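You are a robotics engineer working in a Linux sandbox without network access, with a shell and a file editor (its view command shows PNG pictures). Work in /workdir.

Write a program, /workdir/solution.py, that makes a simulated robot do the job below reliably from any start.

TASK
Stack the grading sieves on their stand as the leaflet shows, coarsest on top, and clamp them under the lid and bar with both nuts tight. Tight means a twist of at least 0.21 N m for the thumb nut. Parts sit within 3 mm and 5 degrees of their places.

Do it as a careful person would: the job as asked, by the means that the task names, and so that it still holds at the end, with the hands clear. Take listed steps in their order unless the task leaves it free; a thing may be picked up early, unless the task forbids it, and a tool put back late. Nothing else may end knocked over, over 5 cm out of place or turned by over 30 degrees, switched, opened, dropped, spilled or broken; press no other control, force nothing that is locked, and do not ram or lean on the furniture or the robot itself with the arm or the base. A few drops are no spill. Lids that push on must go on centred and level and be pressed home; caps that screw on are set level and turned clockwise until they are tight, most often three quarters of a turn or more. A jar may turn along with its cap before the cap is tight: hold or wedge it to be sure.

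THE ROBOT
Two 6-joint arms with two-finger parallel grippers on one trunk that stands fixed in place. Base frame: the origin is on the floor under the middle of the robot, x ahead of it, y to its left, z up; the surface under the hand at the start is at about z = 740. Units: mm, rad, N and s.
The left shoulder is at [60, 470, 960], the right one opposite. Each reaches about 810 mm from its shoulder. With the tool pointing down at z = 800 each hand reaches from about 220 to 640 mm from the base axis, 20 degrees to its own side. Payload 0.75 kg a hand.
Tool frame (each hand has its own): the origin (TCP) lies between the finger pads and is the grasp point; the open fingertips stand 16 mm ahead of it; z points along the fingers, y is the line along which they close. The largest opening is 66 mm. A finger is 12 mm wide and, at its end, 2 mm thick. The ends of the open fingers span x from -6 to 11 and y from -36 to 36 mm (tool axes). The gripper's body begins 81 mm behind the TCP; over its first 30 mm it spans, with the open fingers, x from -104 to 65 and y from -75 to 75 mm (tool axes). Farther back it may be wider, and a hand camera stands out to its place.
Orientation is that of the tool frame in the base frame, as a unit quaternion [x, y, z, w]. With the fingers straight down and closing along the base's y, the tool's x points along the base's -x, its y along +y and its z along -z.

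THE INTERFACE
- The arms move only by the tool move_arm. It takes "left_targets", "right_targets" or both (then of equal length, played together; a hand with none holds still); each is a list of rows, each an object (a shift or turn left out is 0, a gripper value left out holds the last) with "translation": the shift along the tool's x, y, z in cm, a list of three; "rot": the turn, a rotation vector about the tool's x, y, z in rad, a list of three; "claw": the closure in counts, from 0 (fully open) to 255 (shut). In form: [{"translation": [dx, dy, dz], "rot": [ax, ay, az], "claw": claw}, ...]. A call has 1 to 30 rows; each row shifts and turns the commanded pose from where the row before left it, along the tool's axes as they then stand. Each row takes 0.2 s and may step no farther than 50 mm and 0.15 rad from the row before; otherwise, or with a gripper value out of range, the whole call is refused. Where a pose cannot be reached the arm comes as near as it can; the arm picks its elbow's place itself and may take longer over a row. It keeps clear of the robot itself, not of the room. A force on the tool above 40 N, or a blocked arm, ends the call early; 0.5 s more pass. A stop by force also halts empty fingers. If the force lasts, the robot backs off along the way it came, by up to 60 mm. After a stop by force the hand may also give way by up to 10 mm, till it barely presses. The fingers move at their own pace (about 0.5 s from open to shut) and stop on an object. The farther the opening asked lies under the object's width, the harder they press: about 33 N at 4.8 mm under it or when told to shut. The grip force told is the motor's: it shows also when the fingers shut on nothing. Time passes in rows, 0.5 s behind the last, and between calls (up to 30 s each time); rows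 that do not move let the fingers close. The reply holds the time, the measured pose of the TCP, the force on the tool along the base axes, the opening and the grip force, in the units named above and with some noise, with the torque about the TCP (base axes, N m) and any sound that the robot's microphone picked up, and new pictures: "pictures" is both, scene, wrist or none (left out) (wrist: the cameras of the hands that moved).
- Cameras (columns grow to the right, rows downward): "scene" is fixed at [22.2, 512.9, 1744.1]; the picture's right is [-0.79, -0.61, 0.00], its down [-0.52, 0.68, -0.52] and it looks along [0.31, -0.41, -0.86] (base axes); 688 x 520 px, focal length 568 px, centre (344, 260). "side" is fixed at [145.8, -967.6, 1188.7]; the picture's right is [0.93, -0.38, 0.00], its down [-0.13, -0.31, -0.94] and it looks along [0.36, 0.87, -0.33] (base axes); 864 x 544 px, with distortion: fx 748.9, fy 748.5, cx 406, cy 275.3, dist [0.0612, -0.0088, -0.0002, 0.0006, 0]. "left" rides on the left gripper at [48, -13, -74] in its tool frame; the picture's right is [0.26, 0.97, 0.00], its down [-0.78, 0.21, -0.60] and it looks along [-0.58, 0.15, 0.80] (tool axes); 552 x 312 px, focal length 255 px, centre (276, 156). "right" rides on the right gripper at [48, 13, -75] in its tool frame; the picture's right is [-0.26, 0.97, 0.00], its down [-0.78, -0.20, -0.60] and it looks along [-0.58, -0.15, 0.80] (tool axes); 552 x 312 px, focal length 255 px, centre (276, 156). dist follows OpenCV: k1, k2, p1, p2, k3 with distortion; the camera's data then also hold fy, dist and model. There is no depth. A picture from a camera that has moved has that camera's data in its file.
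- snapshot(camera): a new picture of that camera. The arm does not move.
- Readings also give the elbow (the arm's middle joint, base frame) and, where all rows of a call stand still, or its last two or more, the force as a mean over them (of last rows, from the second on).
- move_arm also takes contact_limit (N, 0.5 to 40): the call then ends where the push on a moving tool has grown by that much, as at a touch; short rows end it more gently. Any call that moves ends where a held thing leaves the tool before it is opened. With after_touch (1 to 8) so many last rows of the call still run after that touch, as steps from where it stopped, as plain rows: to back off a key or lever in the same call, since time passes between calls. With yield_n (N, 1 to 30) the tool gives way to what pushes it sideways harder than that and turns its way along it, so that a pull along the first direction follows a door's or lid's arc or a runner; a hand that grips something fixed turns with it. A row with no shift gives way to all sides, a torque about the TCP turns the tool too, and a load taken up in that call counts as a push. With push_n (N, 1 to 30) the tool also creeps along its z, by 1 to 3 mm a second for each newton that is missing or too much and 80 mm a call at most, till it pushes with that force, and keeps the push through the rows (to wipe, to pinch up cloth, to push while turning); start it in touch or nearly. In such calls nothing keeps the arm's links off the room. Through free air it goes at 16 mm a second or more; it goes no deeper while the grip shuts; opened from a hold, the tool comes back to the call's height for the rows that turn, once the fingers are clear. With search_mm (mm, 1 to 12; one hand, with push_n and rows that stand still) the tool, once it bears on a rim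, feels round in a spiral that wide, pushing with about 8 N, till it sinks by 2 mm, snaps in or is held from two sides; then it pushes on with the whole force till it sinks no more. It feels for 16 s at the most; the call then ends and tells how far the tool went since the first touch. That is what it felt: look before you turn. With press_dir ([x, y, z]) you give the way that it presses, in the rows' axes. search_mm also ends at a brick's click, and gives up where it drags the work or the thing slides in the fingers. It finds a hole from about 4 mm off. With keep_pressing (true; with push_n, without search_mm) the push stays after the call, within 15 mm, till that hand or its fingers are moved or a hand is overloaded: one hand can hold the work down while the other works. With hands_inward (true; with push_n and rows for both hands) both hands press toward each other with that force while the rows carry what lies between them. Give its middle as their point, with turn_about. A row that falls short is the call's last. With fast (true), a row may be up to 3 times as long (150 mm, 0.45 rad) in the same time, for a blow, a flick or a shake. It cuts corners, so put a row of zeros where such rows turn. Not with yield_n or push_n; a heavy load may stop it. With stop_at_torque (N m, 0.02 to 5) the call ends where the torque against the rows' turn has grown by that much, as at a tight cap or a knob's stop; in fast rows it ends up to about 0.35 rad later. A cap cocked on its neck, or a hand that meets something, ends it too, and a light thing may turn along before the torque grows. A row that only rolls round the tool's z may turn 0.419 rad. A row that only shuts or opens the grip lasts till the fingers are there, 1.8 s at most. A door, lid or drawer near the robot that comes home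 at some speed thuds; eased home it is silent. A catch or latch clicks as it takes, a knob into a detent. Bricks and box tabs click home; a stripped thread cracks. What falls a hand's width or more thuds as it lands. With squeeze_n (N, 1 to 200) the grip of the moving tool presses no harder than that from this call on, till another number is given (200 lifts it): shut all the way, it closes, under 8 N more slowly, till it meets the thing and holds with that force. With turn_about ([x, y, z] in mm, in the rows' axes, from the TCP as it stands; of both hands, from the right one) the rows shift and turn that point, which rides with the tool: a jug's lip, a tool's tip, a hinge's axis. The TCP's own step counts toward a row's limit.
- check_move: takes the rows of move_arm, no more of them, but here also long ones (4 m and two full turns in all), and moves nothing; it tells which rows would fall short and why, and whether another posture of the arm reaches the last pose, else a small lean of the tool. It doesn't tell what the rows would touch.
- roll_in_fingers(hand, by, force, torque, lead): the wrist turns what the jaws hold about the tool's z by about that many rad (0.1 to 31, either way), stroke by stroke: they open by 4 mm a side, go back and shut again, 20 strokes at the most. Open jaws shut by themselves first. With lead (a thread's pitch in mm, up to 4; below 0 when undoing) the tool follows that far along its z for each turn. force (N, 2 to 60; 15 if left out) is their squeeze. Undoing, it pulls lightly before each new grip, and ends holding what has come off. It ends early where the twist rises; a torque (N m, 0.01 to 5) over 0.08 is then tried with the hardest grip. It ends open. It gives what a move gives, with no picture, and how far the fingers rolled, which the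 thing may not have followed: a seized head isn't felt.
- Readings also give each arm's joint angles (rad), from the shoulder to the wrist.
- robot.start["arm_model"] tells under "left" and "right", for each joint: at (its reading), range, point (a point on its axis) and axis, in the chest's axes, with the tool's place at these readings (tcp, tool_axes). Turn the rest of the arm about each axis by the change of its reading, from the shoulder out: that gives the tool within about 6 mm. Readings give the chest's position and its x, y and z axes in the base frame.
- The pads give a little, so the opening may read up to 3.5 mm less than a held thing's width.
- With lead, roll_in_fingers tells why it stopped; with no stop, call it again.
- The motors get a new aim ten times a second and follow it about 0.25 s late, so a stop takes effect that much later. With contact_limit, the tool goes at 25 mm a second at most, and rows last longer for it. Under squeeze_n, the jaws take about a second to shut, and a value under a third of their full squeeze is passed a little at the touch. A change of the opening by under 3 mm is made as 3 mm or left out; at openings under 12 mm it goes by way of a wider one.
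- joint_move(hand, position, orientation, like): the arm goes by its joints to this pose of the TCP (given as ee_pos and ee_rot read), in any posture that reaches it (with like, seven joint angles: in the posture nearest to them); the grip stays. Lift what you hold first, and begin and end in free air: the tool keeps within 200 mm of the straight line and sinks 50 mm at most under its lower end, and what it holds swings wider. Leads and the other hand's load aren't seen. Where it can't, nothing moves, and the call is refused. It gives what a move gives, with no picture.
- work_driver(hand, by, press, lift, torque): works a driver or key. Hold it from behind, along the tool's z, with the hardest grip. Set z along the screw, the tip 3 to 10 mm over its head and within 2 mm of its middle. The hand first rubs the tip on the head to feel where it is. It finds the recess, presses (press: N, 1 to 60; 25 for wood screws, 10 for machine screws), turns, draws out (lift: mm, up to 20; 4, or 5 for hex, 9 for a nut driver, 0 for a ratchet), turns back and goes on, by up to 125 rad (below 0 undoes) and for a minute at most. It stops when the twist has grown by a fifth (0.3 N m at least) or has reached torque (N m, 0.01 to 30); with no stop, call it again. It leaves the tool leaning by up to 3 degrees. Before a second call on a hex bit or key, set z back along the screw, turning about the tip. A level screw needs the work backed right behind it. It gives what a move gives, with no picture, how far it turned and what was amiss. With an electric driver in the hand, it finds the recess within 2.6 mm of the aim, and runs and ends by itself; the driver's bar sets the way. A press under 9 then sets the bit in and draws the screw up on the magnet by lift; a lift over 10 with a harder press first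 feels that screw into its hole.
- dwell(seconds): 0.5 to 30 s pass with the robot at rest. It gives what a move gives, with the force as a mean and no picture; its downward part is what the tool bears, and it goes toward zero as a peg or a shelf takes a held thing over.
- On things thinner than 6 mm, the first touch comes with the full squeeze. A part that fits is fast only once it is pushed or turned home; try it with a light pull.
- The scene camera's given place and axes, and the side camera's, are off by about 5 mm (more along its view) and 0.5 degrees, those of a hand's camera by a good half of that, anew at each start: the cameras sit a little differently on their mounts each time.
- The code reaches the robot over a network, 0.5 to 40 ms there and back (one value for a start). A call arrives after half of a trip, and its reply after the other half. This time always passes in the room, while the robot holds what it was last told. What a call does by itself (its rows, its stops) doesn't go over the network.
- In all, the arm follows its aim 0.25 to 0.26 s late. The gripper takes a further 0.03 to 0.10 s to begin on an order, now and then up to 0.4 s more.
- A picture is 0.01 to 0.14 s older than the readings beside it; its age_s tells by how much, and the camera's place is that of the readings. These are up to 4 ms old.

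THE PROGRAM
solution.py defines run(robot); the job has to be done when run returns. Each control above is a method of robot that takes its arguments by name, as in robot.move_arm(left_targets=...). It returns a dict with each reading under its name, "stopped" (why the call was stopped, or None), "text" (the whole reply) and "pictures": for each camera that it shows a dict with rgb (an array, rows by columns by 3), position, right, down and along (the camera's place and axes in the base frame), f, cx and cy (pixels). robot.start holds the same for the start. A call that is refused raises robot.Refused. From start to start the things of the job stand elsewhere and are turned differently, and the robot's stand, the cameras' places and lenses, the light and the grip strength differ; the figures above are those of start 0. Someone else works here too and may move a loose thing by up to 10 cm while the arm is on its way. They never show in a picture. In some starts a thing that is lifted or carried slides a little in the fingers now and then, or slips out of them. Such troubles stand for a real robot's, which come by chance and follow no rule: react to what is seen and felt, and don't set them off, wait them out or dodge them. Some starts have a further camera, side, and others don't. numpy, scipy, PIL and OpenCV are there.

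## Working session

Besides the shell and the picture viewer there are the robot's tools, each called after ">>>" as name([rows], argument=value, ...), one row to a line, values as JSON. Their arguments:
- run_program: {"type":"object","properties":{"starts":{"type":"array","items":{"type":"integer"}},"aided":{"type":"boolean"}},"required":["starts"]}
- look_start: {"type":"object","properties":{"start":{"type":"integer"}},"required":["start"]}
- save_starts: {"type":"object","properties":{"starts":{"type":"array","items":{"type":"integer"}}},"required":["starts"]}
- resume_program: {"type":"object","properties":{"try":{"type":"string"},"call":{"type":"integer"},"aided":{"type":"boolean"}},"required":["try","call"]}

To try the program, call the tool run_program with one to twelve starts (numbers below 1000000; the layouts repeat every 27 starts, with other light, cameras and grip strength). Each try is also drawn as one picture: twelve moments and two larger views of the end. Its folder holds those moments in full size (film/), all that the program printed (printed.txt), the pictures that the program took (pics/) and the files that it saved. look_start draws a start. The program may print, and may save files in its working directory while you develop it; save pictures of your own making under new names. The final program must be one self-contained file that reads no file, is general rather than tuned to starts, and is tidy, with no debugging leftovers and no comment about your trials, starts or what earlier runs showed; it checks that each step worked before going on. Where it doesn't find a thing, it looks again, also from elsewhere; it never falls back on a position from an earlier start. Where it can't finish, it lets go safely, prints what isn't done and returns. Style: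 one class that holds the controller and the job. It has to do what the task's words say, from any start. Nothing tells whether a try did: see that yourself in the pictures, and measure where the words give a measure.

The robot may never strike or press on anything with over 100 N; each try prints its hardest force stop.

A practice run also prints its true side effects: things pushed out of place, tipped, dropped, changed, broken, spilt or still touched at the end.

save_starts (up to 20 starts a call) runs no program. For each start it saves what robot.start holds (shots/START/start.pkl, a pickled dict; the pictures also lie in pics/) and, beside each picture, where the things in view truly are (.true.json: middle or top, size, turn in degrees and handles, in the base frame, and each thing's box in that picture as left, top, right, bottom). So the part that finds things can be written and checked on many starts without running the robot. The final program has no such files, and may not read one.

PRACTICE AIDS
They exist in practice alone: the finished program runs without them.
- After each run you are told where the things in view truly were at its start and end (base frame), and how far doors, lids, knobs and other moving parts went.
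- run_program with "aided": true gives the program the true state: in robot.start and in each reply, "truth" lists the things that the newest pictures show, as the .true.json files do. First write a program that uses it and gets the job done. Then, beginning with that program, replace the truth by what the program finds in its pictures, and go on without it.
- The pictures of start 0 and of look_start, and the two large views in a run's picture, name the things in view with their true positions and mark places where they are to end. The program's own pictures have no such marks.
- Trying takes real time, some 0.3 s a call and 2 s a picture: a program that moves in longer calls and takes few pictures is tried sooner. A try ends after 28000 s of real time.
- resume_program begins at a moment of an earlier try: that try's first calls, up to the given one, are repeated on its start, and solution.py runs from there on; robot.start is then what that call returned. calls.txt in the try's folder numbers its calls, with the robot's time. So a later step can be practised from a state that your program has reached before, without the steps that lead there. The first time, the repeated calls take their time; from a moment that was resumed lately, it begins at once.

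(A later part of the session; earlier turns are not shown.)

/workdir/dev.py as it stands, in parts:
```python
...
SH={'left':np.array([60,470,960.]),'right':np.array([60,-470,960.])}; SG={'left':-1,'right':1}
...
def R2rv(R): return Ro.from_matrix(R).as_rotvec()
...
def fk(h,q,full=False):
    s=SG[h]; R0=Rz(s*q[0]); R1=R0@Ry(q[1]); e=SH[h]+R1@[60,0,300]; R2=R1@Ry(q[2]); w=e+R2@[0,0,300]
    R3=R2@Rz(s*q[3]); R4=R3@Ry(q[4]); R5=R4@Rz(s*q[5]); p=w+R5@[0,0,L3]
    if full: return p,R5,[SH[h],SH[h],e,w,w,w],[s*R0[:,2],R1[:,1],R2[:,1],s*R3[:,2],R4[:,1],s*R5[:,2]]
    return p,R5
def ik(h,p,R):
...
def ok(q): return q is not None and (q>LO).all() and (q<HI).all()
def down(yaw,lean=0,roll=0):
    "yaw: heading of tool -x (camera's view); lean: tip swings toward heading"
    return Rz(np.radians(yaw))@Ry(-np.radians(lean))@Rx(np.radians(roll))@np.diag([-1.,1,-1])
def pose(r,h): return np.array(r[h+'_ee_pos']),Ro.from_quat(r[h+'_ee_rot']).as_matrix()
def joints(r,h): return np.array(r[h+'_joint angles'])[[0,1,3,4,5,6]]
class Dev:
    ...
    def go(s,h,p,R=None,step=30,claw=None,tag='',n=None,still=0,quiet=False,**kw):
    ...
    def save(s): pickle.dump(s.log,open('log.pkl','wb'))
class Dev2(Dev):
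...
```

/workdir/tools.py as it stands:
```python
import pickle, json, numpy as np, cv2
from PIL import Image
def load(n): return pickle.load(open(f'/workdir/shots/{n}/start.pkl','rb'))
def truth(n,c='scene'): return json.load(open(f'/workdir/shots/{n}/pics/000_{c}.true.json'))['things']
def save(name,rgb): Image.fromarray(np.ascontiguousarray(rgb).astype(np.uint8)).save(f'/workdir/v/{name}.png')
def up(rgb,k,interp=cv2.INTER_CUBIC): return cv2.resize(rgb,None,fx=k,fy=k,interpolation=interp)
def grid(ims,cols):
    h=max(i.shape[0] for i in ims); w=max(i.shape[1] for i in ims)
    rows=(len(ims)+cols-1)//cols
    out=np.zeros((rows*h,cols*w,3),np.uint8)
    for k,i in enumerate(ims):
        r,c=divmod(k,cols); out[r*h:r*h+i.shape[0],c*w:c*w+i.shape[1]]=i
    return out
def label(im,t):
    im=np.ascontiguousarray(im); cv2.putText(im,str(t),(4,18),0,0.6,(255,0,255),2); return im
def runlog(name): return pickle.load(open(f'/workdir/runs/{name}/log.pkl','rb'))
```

>>> run_program(starts=[9], aided=true)

```text
start 9: the program ran to its end; ended at 25 s after 16 calls; force stops 0; side effects: none; picture: runs/005_start9/film.png
truly, at the start (base frame, mm): sieve stand middle [518.0, 236.0, 854.0], turned 67.0 degrees; catch pan middle [424.0, 8.0, 762.0], turned -93.0 degrees; grading sieve middle [322.0, 594.0, 762.0], turned 77.0 degrees; grading sieve middle [428.0, -162.0, 762.0], turned 28.0 degrees; grading sieve middle [594.0, 719.0, 761.0], turned 62.0 degrees; grading sieve middle [559.0, 1.0, 762.0], turned -93.0 degrees; grading sieve middle [328.0, 258.0, 754.0], turned -135.0 degrees; grading sieve middle [563.0, 492.0, 762.0], turned -90.0 degrees; sieve lid middle [633.0, -172.0, 758.0], turned 179.0 degrees; clamp bar middle [321.0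, -55.0, 760.0], turned -93.0 degrees; thumb nut middle [460.0, 459.0, 756.0], turned -119.0 degrees; thumb nut middle [331.0, 484.0, 756.0], turned -90.0 degrees; parts board middle [455.0, -62.0, 747.0], turned -93.0 degrees
truly, at the end (base frame, mm): sieve stand middle [452.0, 265.0, 854.0], turned 68.0 degrees; catch pan middle [424.0, 8.0, 762.0], turned -93.0 degrees; grading sieve middle [322.0, 594.0, 762.0], turned 77.0 degrees; grading sieve middle [428.0, -162.0, 762.0], turned 28.0 degrees; grading sieve middle [594.0, 719.0, 761.0], turned 62.0 degrees; grading sieve middle [559.0, 1.0, 762.0], turned -93.0 degrees; grading sieve middle [326.0, 259.0, 754.0], turned -135.0 degrees; grading sieve middle [563.0, 492.0, 762.0], turned -90.0 degrees; sieve lid middle [633.0, -172.0, 758.0], turned 179.0 degrees; clamp bar middle [321.0, -55.0, 760.0], turned -93.0 degrees; thumb nut middle [460.0, 459.0, 756.0], turned -119.0 degrees; thumb nut middle [331.0, 484.0, 756.0], turned -90.0 degrees; leaflet middle [754.0, 198.0, 873.0], turned -92.0 degrees; parts board middle [455.0, -62.0, 747.0], turned -93.0 degrees; parts board middle [463.0, 559.0, 744.0], turned -90.0 degrees
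 r [ 300. -300. 1000.] t 2.4 err [-0.9  1.5 -1.9] [ 0.23  0.46 -0.11] F [6.1, 4.2, 1.5] [-0.22, 0.11, 0.04] w 66.0 0.1  
 2 l [ 400  280 1030] t 3.7 err [ 0.3 -0.2  4.3] [-0.5 -0.1  0.1] F [0.6, -1.0, 3.1] [0.03, 0.24, 0.03] w 66.0 0.1  
 3 l [ 591.6  204.8 1010. ] t 5.6 err [-2.4 -1.9 -2.4] [ 0.1  0.5 -0.2] F [-14.7, 8.0, -5.0] [-0.1, -0.1, 0.03] w 66.0 0.0  
 4 l [595.28 203.24 820.  ] t 7.5 err [ 0.8 -3.5  2.7] [-0.4 -0.1 -0. ] F [0.6, -0.9, 3.2] [0.11, 0.13, 0.02] w 66.0 0.1  
 6 l [595.28 203.24 764.  ] t 9.2 err [-0.7 -1.1 -2.8] [-0.2  0.   0.1] F [6.3, -3.1, 0.5] [0.1, 0.18, 0.01] w 66.0 0.0  
 7 l [586.08 207.14 764.  ] t 10.8 err [ 3.4 -2.  -7.5] [-0.1 -0.2 -0.4] F [22.2, -11.0, -7.0] [-0.08, 0.01, -0.09] w 66.0 0.0  
[23.75, -11.48, -7.26] [[517.0, 237.0, 854.0]]
 8 l [576.88 211.04 764.  ] t 12.3 err [ 5.6 -2.  -5.5] [-0.3 -0.6 -0. ] F [24.4, -12.6, -6.5] [0.29, 0.06, -0.04] w 66.0 0.1  
[24.95, -11.83, -6.44] [[510.0, 240.0, 854.0]]
 9 l [567.68 214.94 764.  ] t 13.8 err [ 7.2 -2.5 -3.5] [-0.5 -0.7  0. ] F [23.6, -11.0, -7.6] [0.15, 0.09, 0.01] w 66.0 0.0  
[24.51, -11.78, -6.85] [[503.0, 243.0, 854.0]]
 10 l [558.48 218.84 764.  ] t 15.4 err [ 8.1 -2.3 -1.4] [-0.6 -0.9  0.2] F [23.0, -10.6, -6.8] [0.07, 0.09, 0.03] w 66.0 0.0  
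[23.85, -11.52, -5.99] [[495.0, 246.0, 854.0]]
 11 l [549.28 222.74 764.  ] t 16.9 err [10.4 -2.4 -0.7] [-0.7 -1.2  0.2] F [23.6, -11.1, -6.8] [0.17, 0.11, 0.08] w 66.0 0.1  
[23.58, -11.57, -5.37] [[488.0, 249.0, 854.0]]
 12 l [540.08 226.64 764.  ] t 18.4 err [10.4 -2.7  0.9] [-0.8 -1.4  0.4] F [22.6, -11.4, -4.7] [0.17, 0.05, 0.05] w 66.0 0.1  
[22.96, -10.7, -5.06] [[480.0, 253.0, 854.0]]
 13 l [530.88 230.54 764.  ] t 19.9 err [11.8 -2.5  2.7] [-0.8 -1.6  0. ] F [20.8, -10.1, -3.0] [0.05, -0.01, 0.04] w 66.0 0.1  
[22.6, -10.39, -3.69] [[473.0, 256.0, 854.0]]
 14 l [521.68 234.44 764.  ] t 21.5 err [13.  -3.4  4.9] [-1.1 -2.   0.6] F [24.2, -10.6, -3.7] [0.08, 0.07, 0.11] w 66.0 0.1  
[23.06, -10.48, -3.44] [[466.0, 259.0, 854.0]]
 15 l [512.48 238.34 764.  ] t 23.0 err [14.  -3.8  5.4] [-1.2 -2.1  0.5] F [21.8, -10.5, -3.0] [0.02, -0.06, 0.03] w 66.0 0.1  
[22.29, -10.59, -2.9] [[458.0, 262.0, 854.0]]
 16 l [ 554.8  220.4 1010. ] t 25.4 err [-1.2 -2.4 -7.6] [0.5 1.3 0. ] F [-1.0, 0.3, -1.9] [0.08, 0.01, 0.01] w 66.0 0.0
```

```bash
cd /workdir
cat > solution.py <<'E'
import sys; sys.path.insert(0,'/workdir')
from dev import *
def run(robot):
    d=Dev2(robot); out=[]
    d.go('right',[300,-300,1000],down(0),quiet=True)
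    for h,p,a in [('left',[400,480,850],(0,)),('left',[450,150,980],(-45,)),('left',[600,500,850],(60,)),('left',[300,400,1000],(0,)),('right',[450,-150,880],(30,)),('right',[660,-300,860],(15,25))]:
        q=ik(h,np.array(p,float),down(*a))
        if h=='right': d.go('left',[300,400,1000],down(0),quiet=True)
        d.go(h,*fk(h,q),quiet=True)
        rec=[]
        for s in [-40,-30,-20,-10,-5,0,3,6,9,12,15,15,12,9,6,3,0,-3,-6,-9,-12,-15,-15,15,-15,15,0]:
            qc=q+s/1000*np.array([1,1,-1,1,1,1]); r=d.go(h,*fk(h,qc),quiet=True)
            rec.append((s,(ik(h,*pose(r,h))-q)*1000,(joints(r,h)-q)*1000))
        out.append((h,q,rec))
    pickle.dump(out,open('play.pkl','wb'))
E
```

```text
(no output)
```

>>> run_program(starts=[16])

```text
start 16: the program ran to its end; ended at 140 s after 171 calls; force stops 0; side effects: none; picture: runs/006_start16/film.png
truly, at the start (base frame, mm): sieve stand middle [527.0, 204.0, 854.0], turned -115.0 degrees; catch pan middle [349.0, 181.0, 754.0], turned 12.0 degrees; grading sieve middle [411.0, 661.0, 762.0], turned 88.0 degrees; grading sieve middle [416.0, -266.0, 762.0], turned 36.0 degrees; grading sieve middle [569.0, 644.0, 762.0], turned 7.0 degrees; grading sieve middle [565.0, -50.0, 762.0], turned -93.0 degrees; grading sieve middle [428.0, 390.0, 762.0], turned 81.0 degrees; grading sieve middle [564.0, 425.0, 762.0], turned 94.0 degrees; sieve lid middle [580.0, -204.0, 760.0], turned -11.0 degrees; clamp bar middle [327.0, -107.0, 760.0], turned -93.0 degrees; thumb nut middle [381.0, 274.0, 748.0], turned -11.0 degrees; thumb nut middle [303.0, 631.0, 756.0], turned -73.0 degrees; parts board middle [462.0, -113.0, 747.0], turned -93.0 degrees
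truly, at the end (base frame, mm): sieve stand middle [511.0, 256.0, 854.0], turned -147.0 degrees; catch pan middle [349.0, 181.0, 754.0], turned 12.0 degrees; grading sieve middle [411.0, 661.0, 762.0], turned 88.0 degrees; grading sieve middle [416.0, -266.0, 762.0], turned 36.0 degrees; grading sieve middle [569.0, 644.0, 762.0], turned 7.0 degrees; grading sieve middle [565.0, -50.0, 762.0], turned -93.0 degrees; grading sieve middle [428.0, 390.0, 762.0], turned 81.0 degrees; grading sieve middle [564.0, 425.0, 762.0], turned 94.0 degrees; sieve lid middle [580.0, -204.0, 760.0], turned -11.0 degrees; clamp bar middle [327.0, -107.0, 760.0], turned -93.0 degrees; thumb nut middle [381.0, 274.0, 748.0], turned -11.0 degrees; thumb nut middle [303.0, 631.0, 756.0], turned -73.0 degrees; washing tub middle [646.0, -535.0, 770.0], turned -90.0 degrees; tea towel middle [629.0, -554.0, 768.0], its own corners [[637.0, -455.0, 749.0], [737.0, -498.0, 745.0], [693.0, -554.0, 775.0], [513.0, -546.0, 745.0]], 17% lying open; parts board middle [462.0, -113.0, 747.0], turned -93.0 degrees; parts board middle [466.0, 518.0, 744.0], turned -90.0 degrees
```

```bash
cd /workdir; python3 -c "
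import pickle,numpy as np,glob
import matplotlib
" 2>&1; python3 -c "
import pickle,numpy as np,glob
np.set_printoptions(suppress=True,linewidth=220,precision=2)
out=pickle.load(open(sorted(glob.glob('runs/*/play.pkl'))[-1],'rb'))
print(np.array([r[0] for r in out[0][2]]))
for h,q,rec in out:
    print(h,q)
    Q=np.array([r[2] for r in rec])*[1,1,-1,1,1,1]
    for j in range(6): print(j,' '.join('%3d'%round(a) for a in Q[:,j]))
"
```

```text
Traceback (most recent call last):
  File "<string>", line 3, in <module>
    import matplotlib
ModuleNotFoundError: No module named 'matplotlib'
[-40 -30 -20 -10  -5   0   3   6   9  12  15  15  12   9   6   3   0  -3  -6  -9 -12 -15 -15  15 -15  15   0]
left [-0.03  0.18  2.1  -0.    0.86 -0.03]
0 -41 -39 -23 -18  -9  -4   1   3   6  12  15  15  15  13  12   8   6   1  -1  -4  -4 -11 -11  15 -13  12   6
1 -16 -16 -16  -9  -7  -2  -2   5   5  10  12  12  12  12  12  12  12  12  12  12  10   9   9   9   5  10  10
2 -28 -29 -29 -19 -15  -8  -8   0   2   4   6   6   7   7   7   7   6   6   0   0  -1  -7  -8   0 -10   2   2
3 -16 -10  -5   7   7  14  14  21  23  23  24  24  24  24  24  24  17  17  10  10   3   3   3  26   9  30  14
4 -30 -32 -27 -15 -13  -3  -1  10  10  10  11  11  11  15  15  13   4   4  -3  -4  -4 -11 -11   8 -11   6   4
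5 -57 -51 -37 -29 -22 -15  -8  -8  -4   5   5   5   5   3   3   1  -4  -9 -11 -11 -13 -22 -22   5 -27  -1  -2
left [ 0.69  0.54  1.06 -0.    1.54 -0.1 ]
0 -45 -36 -27 -19 -10  -3  -1   4   8   8  11  11  11  11   8   4   4  -1  -3  -6  -8 -15 -15  13 -17  13   1
1  -4 -11 -11 -10  -6   3   4   6   8  11  13  13  15  17  17  17  17  15  15  15  15  15  15  18  18  18  18
2 -18 -29 -20 -11  -6   1   3   4   4  10  11  11  15  18  17  17  17  11  11  11   4   1   1  22  13  17  18
3 -33 -31 -17  -7  -5  -3   0   2   3  14  16  16  16  12  12  12   2   2  -3  -5  -9  -9  -9  16  -7  14   9
4 -25 -34 -20  -7  -7   3   5   5   8  14  15  15  17  19  10  10  10   7   7   5  -6  -6  -6  22   3  19  12
5 -40 -42 -26 -19 -10  -3  -1   4   7   7  11  11  11  11   7   4   4  -1  -3  -5  -7 -12 -12  11 -14  12   0
left [-0.06  0.77  1.08 -0.    1.29  0.99]
0 -41 -32 -25 -13 -11  -3  -3   3   8   8  13  13  13  10   8   6   3  -3  -3  -6 -10 -13 -13  15 -18  15  -1
1   3   1   1   1   4   4   8  13  13  17  20  20  20  20  20  20  20  20  20  20  20  20  18  18  20  24  29
2 -28 -30 -26 -10  -2  -2  -2   4   4   7  11  11  12  16  16  16   9   7   7   5   5  -3  -3   5   0  21  25
3 -24 -17  -3   2   9   9  17  17  17  26  26  26  26  26  23  21  17  17  12   3   3   3   3  24   7  26  17
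4 -33 -32 -23  -9   0   0   2   9   9  12  16  16  16  19  12  12   5   5   5   2   2  -7  -7  10  -5  21  19
5 -39 -36 -32 -15 -15  -9  -9  -6  -1   6  10  10  10   6   6   5  -6  -9 -11 -11 -13 -16 -18  10 -23   8  -1
left [ 0.28 -0.34  2.12 -0.    1.36  0.28]
0 -47 -41 -26 -19 -17 -12  -8  -1   0   4   6   6   6   6   0  -1  -3 -12 -15 -17 -19 -22 -22   4 -17   6  -3
1 -28 -29 -22 -14 -12  -7   0   2   4   9   9   9   9   9   9   9   9   7   4  -1  -1  -5  -5  11  -3  11  11
2 -35 -35 -28 -18 -16 -14  -9  -7  -4   1   1   3   3   3   3   3   1   0  -4  -7  -9 -13 -13   1 -13   3   5
3 -23 -21 -14  -5   5   7  10  10  19  21  21  21  21  21  21  14  14  12  10   5   0   0   0  23   0  19  12
4 -41 -33 -26 -15 -12 -10  -3  -3   1   8   9   9   9   8   4   4  -1  -1  -6 -12 -12 -17 -17   6 -17   9   1
5 -47 -43 -29 -22 -20 -17 -13  -6  -3   0   2   2   2   0  -3  -6  -8 -15 -19 -20 -22 -26 -26   6 -22   6 -10
right [0.69 0.6  1.29 0.   1.25 0.16]
0 -41 -29 -19 -10  -6  -3   1   4   6   9  13  13  13  11   8   6   2  -1  -6  -8 -10 -17 -17  15 -15  18   1
1 -19 -21 -21 -21 -14  -5  -5  -3   5   7  14  14  14  14  14  14  14  12  12  12  11   9   9  11   9   9   9
2 -38 -41 -24 -22 -12  -3  -3   0   9   9  18  18  18  18  13  13  13   9   7   7  -3  -3  -3  16   0  11   7
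3 -28 -24 -17  -7   0   5   5   9  14  14  19  23  23  21  19   9   7   5   5   5   2  -5 -10  16  -5  17   7
4 -38 -39 -18 -18  -6   3   3   3  10  10  20  20  17  15   8   8   8   3   3   3  -6  -8  -8  15  -1  15   4
5 -40 -33 -23 -16  -5  -3  -2   2   2   4  14  14  12  11   9   4  -2  -3  -7  -9 -10 -17 -17  11 -16  14   4
right [ 0.28  0.78  1.1  -0.01  0.83  0.02]
0 -41 -30 -23  -9  -7   1   1   5   8   8  12  12  12  10   8   6   1   0  -4  -6  -9 -13 -14  19 -13  20   3
1  -7  -7  -7  -7  -7  -3   0   6   7  11  16  16  16  16  16  16  16  16  16  16  14  14  14  14  14  14  14
2 -29 -29 -27 -26 -15  -8  -7   4   6   9  16  16  16  16  16  14  14  14  11  -3  -3 -10 -10  13 -12   2  -1
3 -24 -15   0   6  12  12  23  18  21  25  35  35  35  28  28  19  19  12  12  11  11  11  11  30   0  26  19
4 -29 -30 -23 -15  -6  -1   1  10  10  13  22  22  20  15  15  12  12  12   8  -4  -4  -9  -9  15 -11  10  -1
5 -38 -33 -31 -18 -16  -7  -5  -2   5   3   7   7   7   7   3   2  -4  -5  -9 -12 -16 -19 -21   5  -9  12  -4
```

```bash
cd /workdir
cat >> dev.py <<'E'
PLAY=np.array([3,12,8,6,4,5])/1000
def jac(h,q,pt=None):
    p,R,P,A=fk(h,q,True); pt=p if pt is None else pt
    return np.array([np.r_[np.cross(a,pt-c),a] for c,a in zip(P,A)]).T
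class Dev3(Dev2):
    def __init__(s,robot):
        super().__init__(robot); s.qc={h:ik(h,*s.cmd[h]) for h in SH}; s.dir={h:np.zeros(6) for h in SH}
    def q(s,h): return ik(h,*pose(s.r,h))
    def true(s,h): return fk(h,s.q(h)+s.off[h])
    def jgo(s,h,qc,**kw):
        q0=s.q(h); r=s.go(h,*fk(h,qc),quiet=True,**kw); s.qc[h]=ik(h,*s.cmd[h]); m=s.q(h)-q0
        s.dir[h]=np.where(abs(m)>.002,np.sign(m),s.dir[h]); return r
    def show(s,h,p=None,R=None,tag=''):
        r=s.r; pt,Rt=s.true(h)
        print(tag,len(s.log)-1,h[0],pt.round(1),'t',r['t'],*(['err',(pt-p).round(1),np.degrees(R2rv(Rt@R.T)).round(1)] if p is not None else []),'F',r[h+'_ft_force'],r[h+'_moment'],'w',r[h+'_width'],r[h+'_grip_force'],r['stopped'] or '',r.get('sound',''))
    def pgo(s,h,p,R,tol=1.,ztol=2,it=12,pt=np.zeros(3),pictures='none',tag='',**kw):
        p=np.array(p,float); qt=ik(h,p,R)
        if not ok(qt): raise Exception(f'UNREACH {p} {qt}')
        qt=qt-s.off[h]; r=s.jgo(h,qt+(s.qc[h]-s.q(h))*(1 if abs(qt-s.q(h)).max()<.05 else 0),**kw); n=0
        edge=s.dir[h].copy()
        for n in range(it):
            if r['stopped']: break
            p1,R1=s.true(h); e=np.r_[p+R@pt-p1-R1@pt,R2rv(R@R1.T)]
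            if np.hypot(*e[:2])<tol and abs(e[2])<ztol and abs(e[3:]).max()<.025: break
            J=jac(h,s.q(h),p1+R1@pt); Wt=np.array([1/tol,1/tol,1/ztol,60,60,60]); A=J*Wt[:,None]
            best=None
            for m in range(1,64):
                ix=[j for j in range(6) if m>>j&1]; x=np.zeros(6); x[ix]=np.linalg.lstsq(A[:,ix],e*Wt,rcond=None)[0]
                c=((A@x-e*Wt)**2).sum()+((A[:,ix]*np.array([2,3,3,3,3,2])[ix]/1000)**2).sum()
                if best is None or c<best[0]: best=c,x
            x=best[1]; sg=np.sign(x); qc=s.qc[h]+x+np.where((sg!=0)&(sg!=edge),(sg-edge)*PLAY*.7,0); edge=np.where(sg!=0,sg,edge)
            r=s.jgo(h,qc)
        if pictures!='none': s.jgo(h,s.qc[h],pictures=pictures)
        s.show(h,p,R,f'{tag} it{n}'); return s.r
    def grip(s,h,claw,**kw): r=s.jgo(h,s.qc[h],claw=claw,n=3,**kw); s.show(h,tag='grip'); return r
    def snap(s,c):
        r=s.robot.snapshot(camera=c); s.log.append(dict(r={**s.r,**r},h=c,tag='snap')); return r
    def tr(s,name,near=None):
        T=[t for t in s.snap('scene')['truth'] if name in t['name']]
        if near is not None: T=[t for t in T if np.hypot(*(np.array(t['centre'][:2])-near[:2]))<30]
        print('   TRUE',[(t['centre'],t['tilt'],t['yaw']) for t in T]); return T
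E
cat > solution.py <<'E'
import sys; sys.path.insert(0,'/workdir')
from dev import *
def run(robot):
    d=Dev3(robot); L='left'; d.off[L]=np.radians([-0.62,-0.23,0.56,1.99,-0.94,2.4])
    S=np.array([518.1,236.1,740]); 
    d.go('right',[300,-100,1000],down(0)); d.go('right',[390,-10,900],down(70,25))
    def yv(a): return np.array([-np.sin(np.radians(a)),np.cos(np.radians(a)),0])
    def pick(c,top,yaw,side):
        R=down(yaw); p=np.array([*c,top+1.])-side*48*yv(yaw)
        d.pgo(L,[*p[:2],max(900,d.true(L)[0][2])],R,it=0,claw=100); d.pgo(L,p+[0,0,30],R,tol=2,ztol=3,pictures='wrist'); d.pgo(L,p,R,tol=1.5,pictures='wrist'); d.grip(L,255,pictures='wrist')
        d.pgo(L,p+[0,0,60],R,it=0,pictures='wrist'); d.snap('right'); d.tr('grading',np.array(c)); return p
    def place(top,dx,dy):
        yaw=-113; R=down(yaw); p=S+[dx,dy,top+1]-48*yv(yaw); pt=np.array([0,48,28.])
        d.pgo(L,[*(p-110*yv(yaw))[:2],top+800],R,it=0); d.snap('right'); d.pgo(L,p+[0,0,40],R,it=0,pictures='wrist'); d.pgo(L,p+[0,0,12],R,pt=pt,pictures='wrist',tol=.7); d.snap('right'); d.tr('grading',S)
        d.pgo(L,p,R,it=0,step=3,pictures='wrist'); d.snap('right'); d.tr('grading',S)
        d.pgo(L,p-[0,0,4],R,it=0,step=3,pictures='wrist'); d.tr('grading',S)
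        d.grip(L,190); d.pgo(L,p+[0,0,40],R,it=0,pictures='wrist'); d.snap('right'); d.tr('grading',S)
        d.pgo(L,[*(p-110*yv(yaw))[:2],top+800],R,it=0)
    pick([328,258],769,-113,1); place(49,0,0)
    d.pgo(L,[380,400,900],down(-60),it=0)
    pick([563,492],777,-90,1); d.pgo(L,[380,400,900],down(-90),it=0); place(72,0,0)
    d.save()
E
```

```text
(no output)
```

>>> run_program(starts=[9], aided=true)

```text
start 9: the program ran to its end; ended at 64 s after 79 calls; force stops 0; side effects: none; picture: runs/007_start9/film.png
truly, at the start (base frame, mm): sieve stand middle [518.0, 236.0, 854.0], turned 67.0 degrees; catch pan middle [424.0, 8.0, 762.0], turned -93.0 degrees; grading sieve middle [322.0, 594.0, 762.0], turned 77.0 degrees; grading sieve middle [428.0, -162.0, 762.0], turned 28.0 degrees; grading sieve middle [594.0, 719.0, 761.0], turned 62.0 degrees; grading sieve middle [559.0, 1.0, 762.0], turned -93.0 degrees; grading sieve middle [328.0, 258.0, 754.0], turned -135.0 degrees; grading sieve middle [563.0, 492.0, 762.0], turned -90.0 degrees; sieve lid middle [633.0, -172.0, 758.0], turned 179.0 degrees; clamp bar middle [321.0, -55.0, 760.0], turned -93.0 degrees; thumb nut middle [460.0, 459.0, 756.0], turned -119.0 degrees; thumb nut middle [331.0, 484.0, 756.0], turned -90.0 degrees; parts board middle [455.0, -62.0, 747.0], turned -93.0 degrees
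truly, at the end (base frame, mm): sieve stand middle [518.0, 236.0, 854.0], turned 67.0 degrees; catch pan middle [424.0, 8.0, 762.0], turned -93.0 degrees; grading sieve middle [322.0, 594.0, 762.0], turned 77.0 degrees; grading sieve middle [428.0, -162.0, 762.0], turned 28.0 degrees; grading sieve middle [594.0, 719.0, 761.0], turned 62.0 degrees; grading sieve middle [559.0, 1.0, 762.0], turned -93.0 degrees; grading sieve middle [518.0, 237.0, 774.0], turned -135.0 degrees; grading sieve middle [517.0, 237.0, 796.0], turned -110.0 degrees; sieve lid middle [633.0, -172.0, 758.0], turned 179.0 degrees; clamp bar middle [321.0, -55.0, 760.0], turned -93.0 degrees; thumb nut middle [460.0, 459.0, 756.0], turned -119.0 degrees; thumb nut middle [331.0, 484.0, 756.0], turned -90.0 degrees; parts board middle [455.0, -62.0, 747.0], turned -93.0 degrees; parts board middle [463.0, 559.0, 744.0], turned -90.0 degrees; leaflet middle [754.0, 198.0, 873.0], turned -92.0 degrees
69.2 257.1 818.2] t 34.0 err [ -4.7   2.2 -11.8] [ 0.3  1.4 -0.1] F [1.5, -0.9, -5.5] [0.0, -0.11, -0.03] w 16.3 0.0  
   TRUE [([518.0, 236.0, 774.0], 0, -134.0)]
 it0 41 l [374.2 296.9 845.6] t 35.4 err [ 1.6 -0.9 -3.4] [-0.1  0.5  0.2] F [7.8, -3.1, -3.1] [-0.02, 0.19, 0.05] w 16.3 0.1  
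 it0 42 l [380.4 397.7 896.2] t 37.3 err [ 0.4 -2.3 -3.8] [-0.4  0.4 -0.5] F [6.3, -1.6, -3.5] [0.02, -0.18, -0.07] w 16.3 0.0  
 it0 43 l [513.2 490.6 898. ] t 39.0 err [-1.8 -1.4 -2. ] [-0.7  0.2  0.1] F [-9.3, 0.4, -1.2] [0.08, -0.16, -0.03] w 40.5 0.1  
 it1 46 l [514.1 492.4 807.4] t 41.8 err [-0.9  0.4 -0.6] [ 0.1 -0.1  0.2] F [1.5, 0.6, 2.4] [-0.06, 0.06, 0.07] w 40.5 0.0  
 it2 50 l [514.5 492.1 777.4] t 44.7 err [-0.5  0.1 -0.6] [ 0.1  0.4 -0. ] F [-5.7, -0.5, 1.8] [0.05, -0.2, 0.01] w 40.5 0.0  
grip 51 l [514.6 492.4 777.2] t 46.0 F [-4.0, 0.3, 2.6] [0.13, -0.24, -0.01] w 1.7 26.3  
 it0 53 l [509.9 489.3 824.5] t 47.9 err [ -5.1  -2.7 -13.5] [-0.6  2.  -0.1] F [0.6, 0.0, -6.3] [0.05, -0.21, -0.04] w 1.7 25.8  
   TRUE [([557.0, 491.0, 809.0], 2, -87.0)]
 it0 56 l [383.2 400.9 895.6] t 49.7 err [ 3.2  0.9 -4.4] [-0.5  0.5 -0.1] F [7.7, -2.3, -2.0] [-0.06, -0.16, -0.02] w 1.5 25.9  
 it0 57 l [370.3 300.6 873.1] t 51.0 err [-2.3  2.7  1.1] [-0.3  0.3  0.1] F [-6.2, 3.7, 0.6] [0.16, 0.11, -0.04] w 1.7 26.3  
 it0 60 l [473.4 254.7 853.3] t 53.1 err [-0.5 -0.1  0.3] [-0.5  0.3 -0.1] F [-9.9, 4.5, 0.0] [0.0, -0.19, -0.01] w 1.7 25.6  
 it2 64 l [473.8 254.3 823.3] t 56.0 err [-0.1 -0.5 -1.7] [-0.1  0.5  0.5] F [2.3, -0.8, 1.7] [0.0, 0.21, 0.05] w 1.7 26.0  
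   TRUE [([518.0, 236.0, 774.0], 0, -134.0), ([518.0, 238.0, 809.0], 1, -109.0)]
 it0 68 l [475.  254.1 814.9] t 58.1 err [ 1.  -0.8  1.9] [-0.3 -0.1  0.2] F [0.5, -0.1, 2.7] [0.05, 0.2, 0.05] w 1.7 25.8  
   TRUE [([518.0, 237.0, 774.0], 0, -134.0), ([519.0, 237.0, 801.0], 1, -110.0)]
 it0 72 l [474.4 254.6 810.8] t 59.8 err [ 0.5 -0.2  1.8] [-0.  -0.2 -0.2] F [2.1, -1.2, 7.4] [0.02, 0.24, 0.08] w 1.7 25.9  
   TRUE [([518.0, 237.0, 775.0], 0, -135.0), ([518.0, 237.0, 797.0], 0, -110.0)]
grip 74 l [474.1 254.7 809.3] t 61.2 F [2.1, -0.6, 2.8] [0.05, 0.22, 0.08] w 16.7 0.1  
 it0 76 l [469.  256.7 842.1] t 62.8 err [ -4.9   1.8 -10.9] [ 0.7  1.5 -0.4] F [0.0, -0.6, -5.5] [-0.08, -0.17, -0.06] w 16.7 0.0  
   TRUE [([518.0, 237.0, 774.0], 0, -135.0), ([517.0, 237.0, 796.0], 0, -110.0)]
 it0 79 l [374.1 297.9 870.1] t 64.2 err [ 1.5  0.1 -1.9] [ 0.   0.7 -0.2] F [7.2, -4.3, -2.3] [0.15, 0.12, -0.1] w 16.7 0.0
```

```bash
cd /workdir; head -18 runs/007_start9/printed.txt | cut -c1-170; python3 -c "
from tools import *
L=runlog('007_start9')
I=[(i,e) for i,e in enumerate(L) if e['h'] in('left','right') and e['r'].get('pictures')]
ims=[label(e['r']['pictures'][e['h']]['rgb'].copy(),i) for i,e in I if e['h'] in e['r']['pictures']]
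print(len(ims))
save('a',grid(ims[2:6]+ims[-10:-2],3))
"
```

```text
 r [ 300. -100. 1000.] t 1.2 err [-0.6  1.4 -4.2] [-0.57  0.46  0.  ] F [6.6, 9.4, 1.3] [-0.12, 0.15, 0.03] w 66.0 0.1  
 r [390. -10. 900.] t 3.7 err [-1.6 -2.   2. ] [-0.19  0.05 -0.02] F [-4.7, -7.2, 1.1] [-0.2, 0.1, 0.04] w 66.0 0.1  
 it0 3 l [ 286.3  275.5 1056. ] t 7.2 err [ 2.5 -1.3 -1.2] [-0.1  0.1  0.2] F [5.4, -5.5, 3.0] [0.06, 0.19, 0.02] w 40.0 0.1  
 it1 6 l [283.9 278.4 799.4] t 11.0 err [ 0.1  1.6 -0.6] [-0.   0.   0.3] F [1.5, -1.5, 0.9] [0.03, -0.09, -0.09] w 40.0 0.1  
 it1 9 l [284.1 275.9 768.9] t 13.4 err [ 0.3 -0.9 -1.1] [-0.   0.1 -0.1] F [-1.3, 2.0, 2.4] [-0.16, -0.12, 0.02] w 40.0 0.1  
grip 10 l [283.  276.6 768.9] t 14.9 F [-2.8, 1.9, 3.2] [-0.1, -0.19, -0.02] w 1.4 26.1  
 it0 12 l [283.1 277.8 824. ] t 16.8 err [-0.7  1.1 -6. ] [0.3 0.4 0. ] F [0.6, -0.1, -6.1] [-0.11, -0.17, 0.0] w 1.4 25.9  
   TRUE [([327.0, 260.0, 810.0], 0, -134.0)]
 it0 15 l [371.5 296.2 849. ] t 18.1 err [-1.1 -1.7  0. ] [-0.4 -0.2  0.2] F [-7.4, 4.2, -1.0] [-0.14, -0.06, 0.07] w 1.4 25.5  
 it0 18 l [471.1 253.2 830.3] t 20.2 err [-2.8 -1.6  0.3] [-0.3 -0.  -0.2] F [-8.9, 4.6, 0.8] [-0.09, -0.18, 0.02] w 1.4 25.6  
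 it6 26 l [473.4 255.1 801.7] t 26.1 err [-0.5  0.2 -0.3] [ 0.4  0.1 -0. ] F [4.3, -2.2, -4.0] [0.13, 0.18, 0.01] w 1.4 26.5  
   TRUE [([517.0, 237.0, 788.0], 0, -134.0)]
 it0 30 l [478.9 252.  801.6] t 28.2 err [ 5.  -2.8 11.6] [-0.6 -1.4 -0.3] F [-1.7, 0.9, 2.3] [0.21, 0.12, -0.05] w 1.4 26.4  
   TRUE [([523.0, 234.0, 789.0], 2, -134.0)]
 it0 34 l [475.5 253.8 788.2] t 31.0 err [ 1.6 -1.1  2.2] [-0.3 -0.5 -0.1] F [-4.3, 1.6, 5.1] [-0.15, -0.29, -0.02] w 1.4 26.0  
   TRUE [([519.0, 236.0, 776.0], 2, -135.0)]
grip 36 l [474.8 254.4 786.5] t 32.3 F [1.7, -1.7, 2.7] [0.17, 0.09, -0.04] w 16.3 0.1  
 it0 38 l [469.2 257.1 818.2] t 34.0 err [ -4.7   2.2 -11.8] [ 0.3  1.4 -0.1] F [1.5, -0.9, -5.5] [0.0, -0.11, -0.03] w 16.3 0.0  
28
```

View /workdir/v/a.png

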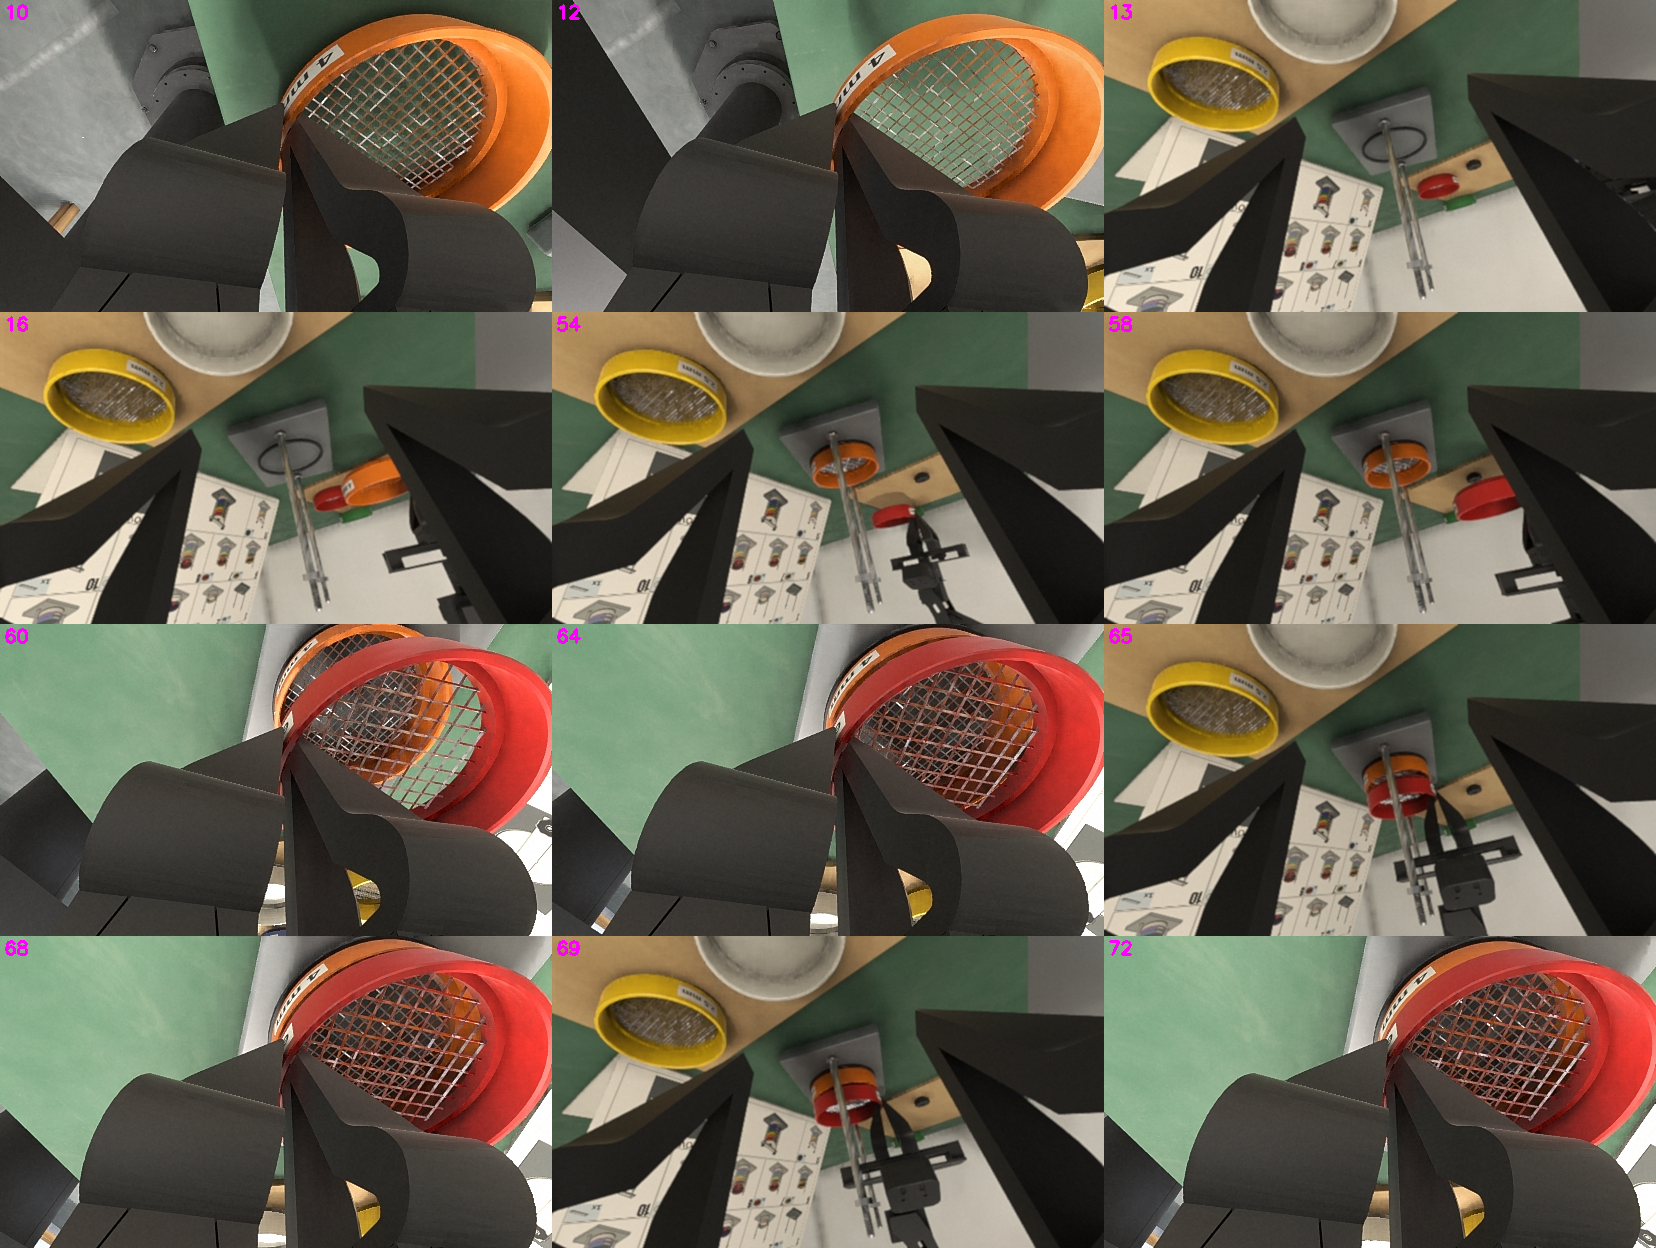

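```bash
cd /workdir
cat > solution.py <<'E'
import sys; sys.path.insert(0,'/workdir')
from dev import *
def run(robot):
    d=Dev3(robot); L='left'; d.off[L]=np.radians([-0.62,-0.23,0.56,1.99,-0.94,2.4])
    S=np.array([518.1,236.1,740]); u=np.array([np.cos(np.radians(67.1)),np.sin(np.radians(67.1)),0])
    d.go('right',[300,-300,1000],down(0))
    R=down(-93,10)
    d.pgo(L,[330,100,950],down(-60),it=0,claw=60); d.pgo(L,[321,-55,810],R,tol=2,pictures='wrist'); d.pgo(L,[321,-55,768],R,pictures='wrist'); d.grip(L,255,pictures='wrist')
    d.pgo(L,[321,-45,850],R,it=0,pictures='wrist'); d.tr('bar'); d.pgo(L,[350,200,1010],down(-100,10),it=0)
    d.go('right',[380,-60,1000],down(55,30))
    R=down(-112.9,10); d.pgo(L,S+[0,0,270],R,pictures='wrist'); d.snap('right'); d.tr('bar')
    d.pgo(L,S+[0,0,247],R,pictures='wrist',tol=.7); d.snap('right'); d.tr('bar')
    for z in (240,233,226,219,214):
        d.pgo(L,S+[0,0,z],R,it=0,step=3,pictures='wrist'); d.snap('right'); d.tr('bar')
    d.grip(L,100); d.pgo(L,S+[0,0,280],R,it=0,pictures='wrist'); d.tr('bar'); d.snap('right')
    N=np.array([460,459,748.]); R=down(-29)
    d.pgo(L,[430,420,1000],R,it=0,claw=40); d.pgo(L,N+[0,0,60],R,pictures='wrist'); d.pgo(L,N+[0,0,20],R,pictures='wrist'); d.grip(L,255,pictures='wrist')
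    d.pgo(L,[450,430,1020],R,it=0,pictures='wrist'); d.tr('nut')
    P=S+72*u; R=down(-29)
    d.pgo(L,P+[-30,10,275],R,pictures='wrist'); d.pgo(L,P+[0,0,275],R,pictures='wrist'); d.pgo(L,P+[0,0,254],R,pictures='wrist',tol=.7); d.snap('right'); d.tr('nut',P)
    print('MARK',len(d.log))
    for z in (249,245,241,237,233,229):
        d.pgo(L,P+[0,0,z],R,it=0,step=3,pictures='wrist'); d.snap('right'); d.tr('nut',P)
    for k in range(3):
        r=robot.roll_in_fingers(hand=L,by=6.28,lead=1.25,torque=0.3); d.r=r; print([l for l in r['text'].split('\n') if not l.startswith(('left_','right_','chest'))],r['stopped']); d.show(L); d.snap('left'); d.snap('right'); d.tr('nut',P)
    d.save()
E
```

```text
(no output)
```

>>> run_program(starts=[9], aided=true)

```text
start 9: the program ran to its end; ended at 220 s after 117 calls; force stops 0; side effects: none; picture: runs/008_start9/film.png
truly, at the start (base frame, mm): sieve stand middle [518.0, 236.0, 854.0], turned 67.0 degrees; catch pan middle [424.0, 8.0, 762.0], turned -93.0 degrees; grading sieve middle [322.0, 594.0, 762.0], turned 77.0 degrees; grading sieve middle [428.0, -162.0, 762.0], turned 28.0 degrees; grading sieve middle [594.0, 719.0, 761.0], turned 62.0 degrees; grading sieve middle [559.0, 1.0, 762.0], turned -93.0 degrees; grading sieve middle [328.0, 258.0, 754.0], turned -135.0 degrees; grading sieve middle [563.0, 492.0, 762.0], turned -90.0 degrees; sieve lid middle [633.0, -172.0, 758.0], turned 179.0 degrees; clamp bar middle [321.0, -55.0, 760.0], turned -93.0 degrees; thumb nut middle [460.0, 459.0, 756.0], turned -119.0 degrees; thumb nut middle [331.0, 484.0, 756.0], turned -90.0 degrees; parts board middle [455.0, -62.0, 747.0], turned -93.0 degrees
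truly, at the end (base frame, mm): sieve stand middle [518.0, 236.0, 854.0], turned 67.0 degrees; catch pan middle [424.0, 8.0, 762.0], turned -93.0 degrees; grading sieve middle [322.0, 594.0, 762.0], turned 77.0 degrees; grading sieve middle [428.0, -162.0, 762.0], turned 28.0 degrees; grading sieve middle [594.0, 719.0, 761.0], turned 62.0 degrees; grading sieve middle [559.0, 1.0, 762.0], turned -93.0 degrees; grading sieve middle [328.0, 258.0, 754.0], turned -135.0 degrees; grading sieve middle [563.0, 492.0, 762.0], turned -90.0 degrees; sieve lid middle [633.0, -172.0, 758.0], turned 179.0 degrees; clamp bar middle [518.0, 235.0, 946.0], turned -113.0 degrees; thumb nut middle [546.0, 303.0, 965.0], turned -51.0 degrees; thumb nut middle [331.0, 484.0, 756.0], turned -90.0 degrees; parts board middle [455.0, -62.0, 747.0], turned -93.0 degrees; leaflet middle [754.0, 198.0, 873.0], turned -92.0 degrees; parts board middle [463.0, 559.0, 744.0], turned -90.0 degrees
31.0, 484.0, 756.0], 0, -90.0)]
 it2 69 l [ 516.5  312.3 1015.1] t 56.5 err [ 0.3 -0.1  0.1] [-0.1  0.4  0.1] F [3.4, -1.4, -2.6] [0.04, -0.23, 0.01] w 29.9 25.7  
 it0 71 l [ 546.6  301.2 1016. ] t 58.2 err [ 0.5 -1.2  1. ] [-0.4  0.3  0. ] F [-14.7, 5.1, -6.1] [0.03, -0.2, 0.01] w 29.9 26.2  
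 it6 79 l [545.6 302.8 994.8] t 64.2 err [-0.5  0.3  0.8] [-0.2  0.   0.5] F [12.9, -4.3, 1.8] [0.16, 0.06, -0.01] w 29.9 26.4  
   TRUE [([545.0, 304.0, 983.0], 1, -118.0)]
MARK 82
 it0 83 l [546.3 302.1 992.5] t 65.9 err [ 0.2 -0.3  3.5] [-0.2 -0.2  0.2] F [13.2, -3.9, 3.3] [0.06, 0.16, 0.02] w 29.9 26.3  
   TRUE [([546.0, 303.0, 981.0], 1, -118.0)]
 it0 87 l [546.5 302.3 985.3] t 67.8 err [ 0.4 -0.1  0.3] [-0.3 -0.2  0.2] F [9.0, -3.1, 1.6] [0.05, 0.09, 0.0] w 29.9 25.6  
   TRUE [([546.0, 303.0, 973.0], 1, -118.0)]
 it0 91 l [546.2 302.2 983.6] t 69.5 err [ 0.1 -0.2  2.6] [-0.2 -0.1 -0.2] F [11.5, -4.3, 2.8] [0.08, 0.18, 0.06] w 29.9 25.8  
   TRUE [([546.0, 303.0, 972.0], 1, -119.0)]
 it0 95 l [546.  302.  980.8] t 71.4 err [-0.1 -0.4  3.8] [-0.  -0.3 -0.3] F [4.5, -1.5, 3.4] [-0.05, 0.25, -0.01] w 29.9 26.0  
   TRUE [([546.0, 303.0, 969.0], 1, -119.0)]
 it0 99 l [546.4 301.7 977.9] t 73.3 err [ 0.2 -0.7  4.9] [-0.2 -0.9 -0.4] F [10.4, -3.8, 11.1] [-0.02, 0.27, 0.01] w 29.9 26.3  
   TRUE [([546.0, 302.0, 966.0], 0, -119.0)]
 it0 103 l [546.4 301.8 977.8] t 75.2 err [ 0.2 -0.6  8.8] [-0.4 -1.2  0. ] F [3.1, -0.9, 13.3] [-0.02, 0.03, -0.01] w 29.9 26.0  
   TRUE [([546.0, 302.0, 966.0], 0, -118.0)]
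['t: 107.1', 'fingers rolled: 2.496', 'strokes: 5', 'stopped: the arm has no room for the strokes'] the arm has no room for the strokes
 105 l [547.4 301.  976.7] t 107.1 F [9.4, -2.7, 3.4] [0.1, 0.24, -0.07] w 30.4 15.2 the arm has no room for the strokes 
   TRUE [([546.0, 302.0, 966.0], 0, 104.0)]
['t: 172.8', 'fingers rolled: 0.052', 'strokes: 3'] None
 108 l [546.8 301.3 966.3] t 172.8 F [8.0, -3.7, 1.7] [0.16, 0.15, 0.06] w 66.0 0.1  
   TRUE [([546.0, 303.0, 966.0], 0, 104.0)]
['t: 220.3', 'stopped: the force on the tool changed by as much as was asked; the commanded pose is now the measured one', 'fingers rolled: 2.793', 'strokes: 2'] the force on the tool changed by as much as was asked; the commanded pose is now the measured one
 111 l [546.  301.9 999.5] t 220.3 F [-6.3, 2.5, -5.1] [-0.06, -0.16, -0.03] w 66.0 0.1 the force on the tool changed by as much as was asked; the commanded pose is now the measured one 
   TRUE [([546.0, 303.0, 965.0], 0, -51.0)]
```

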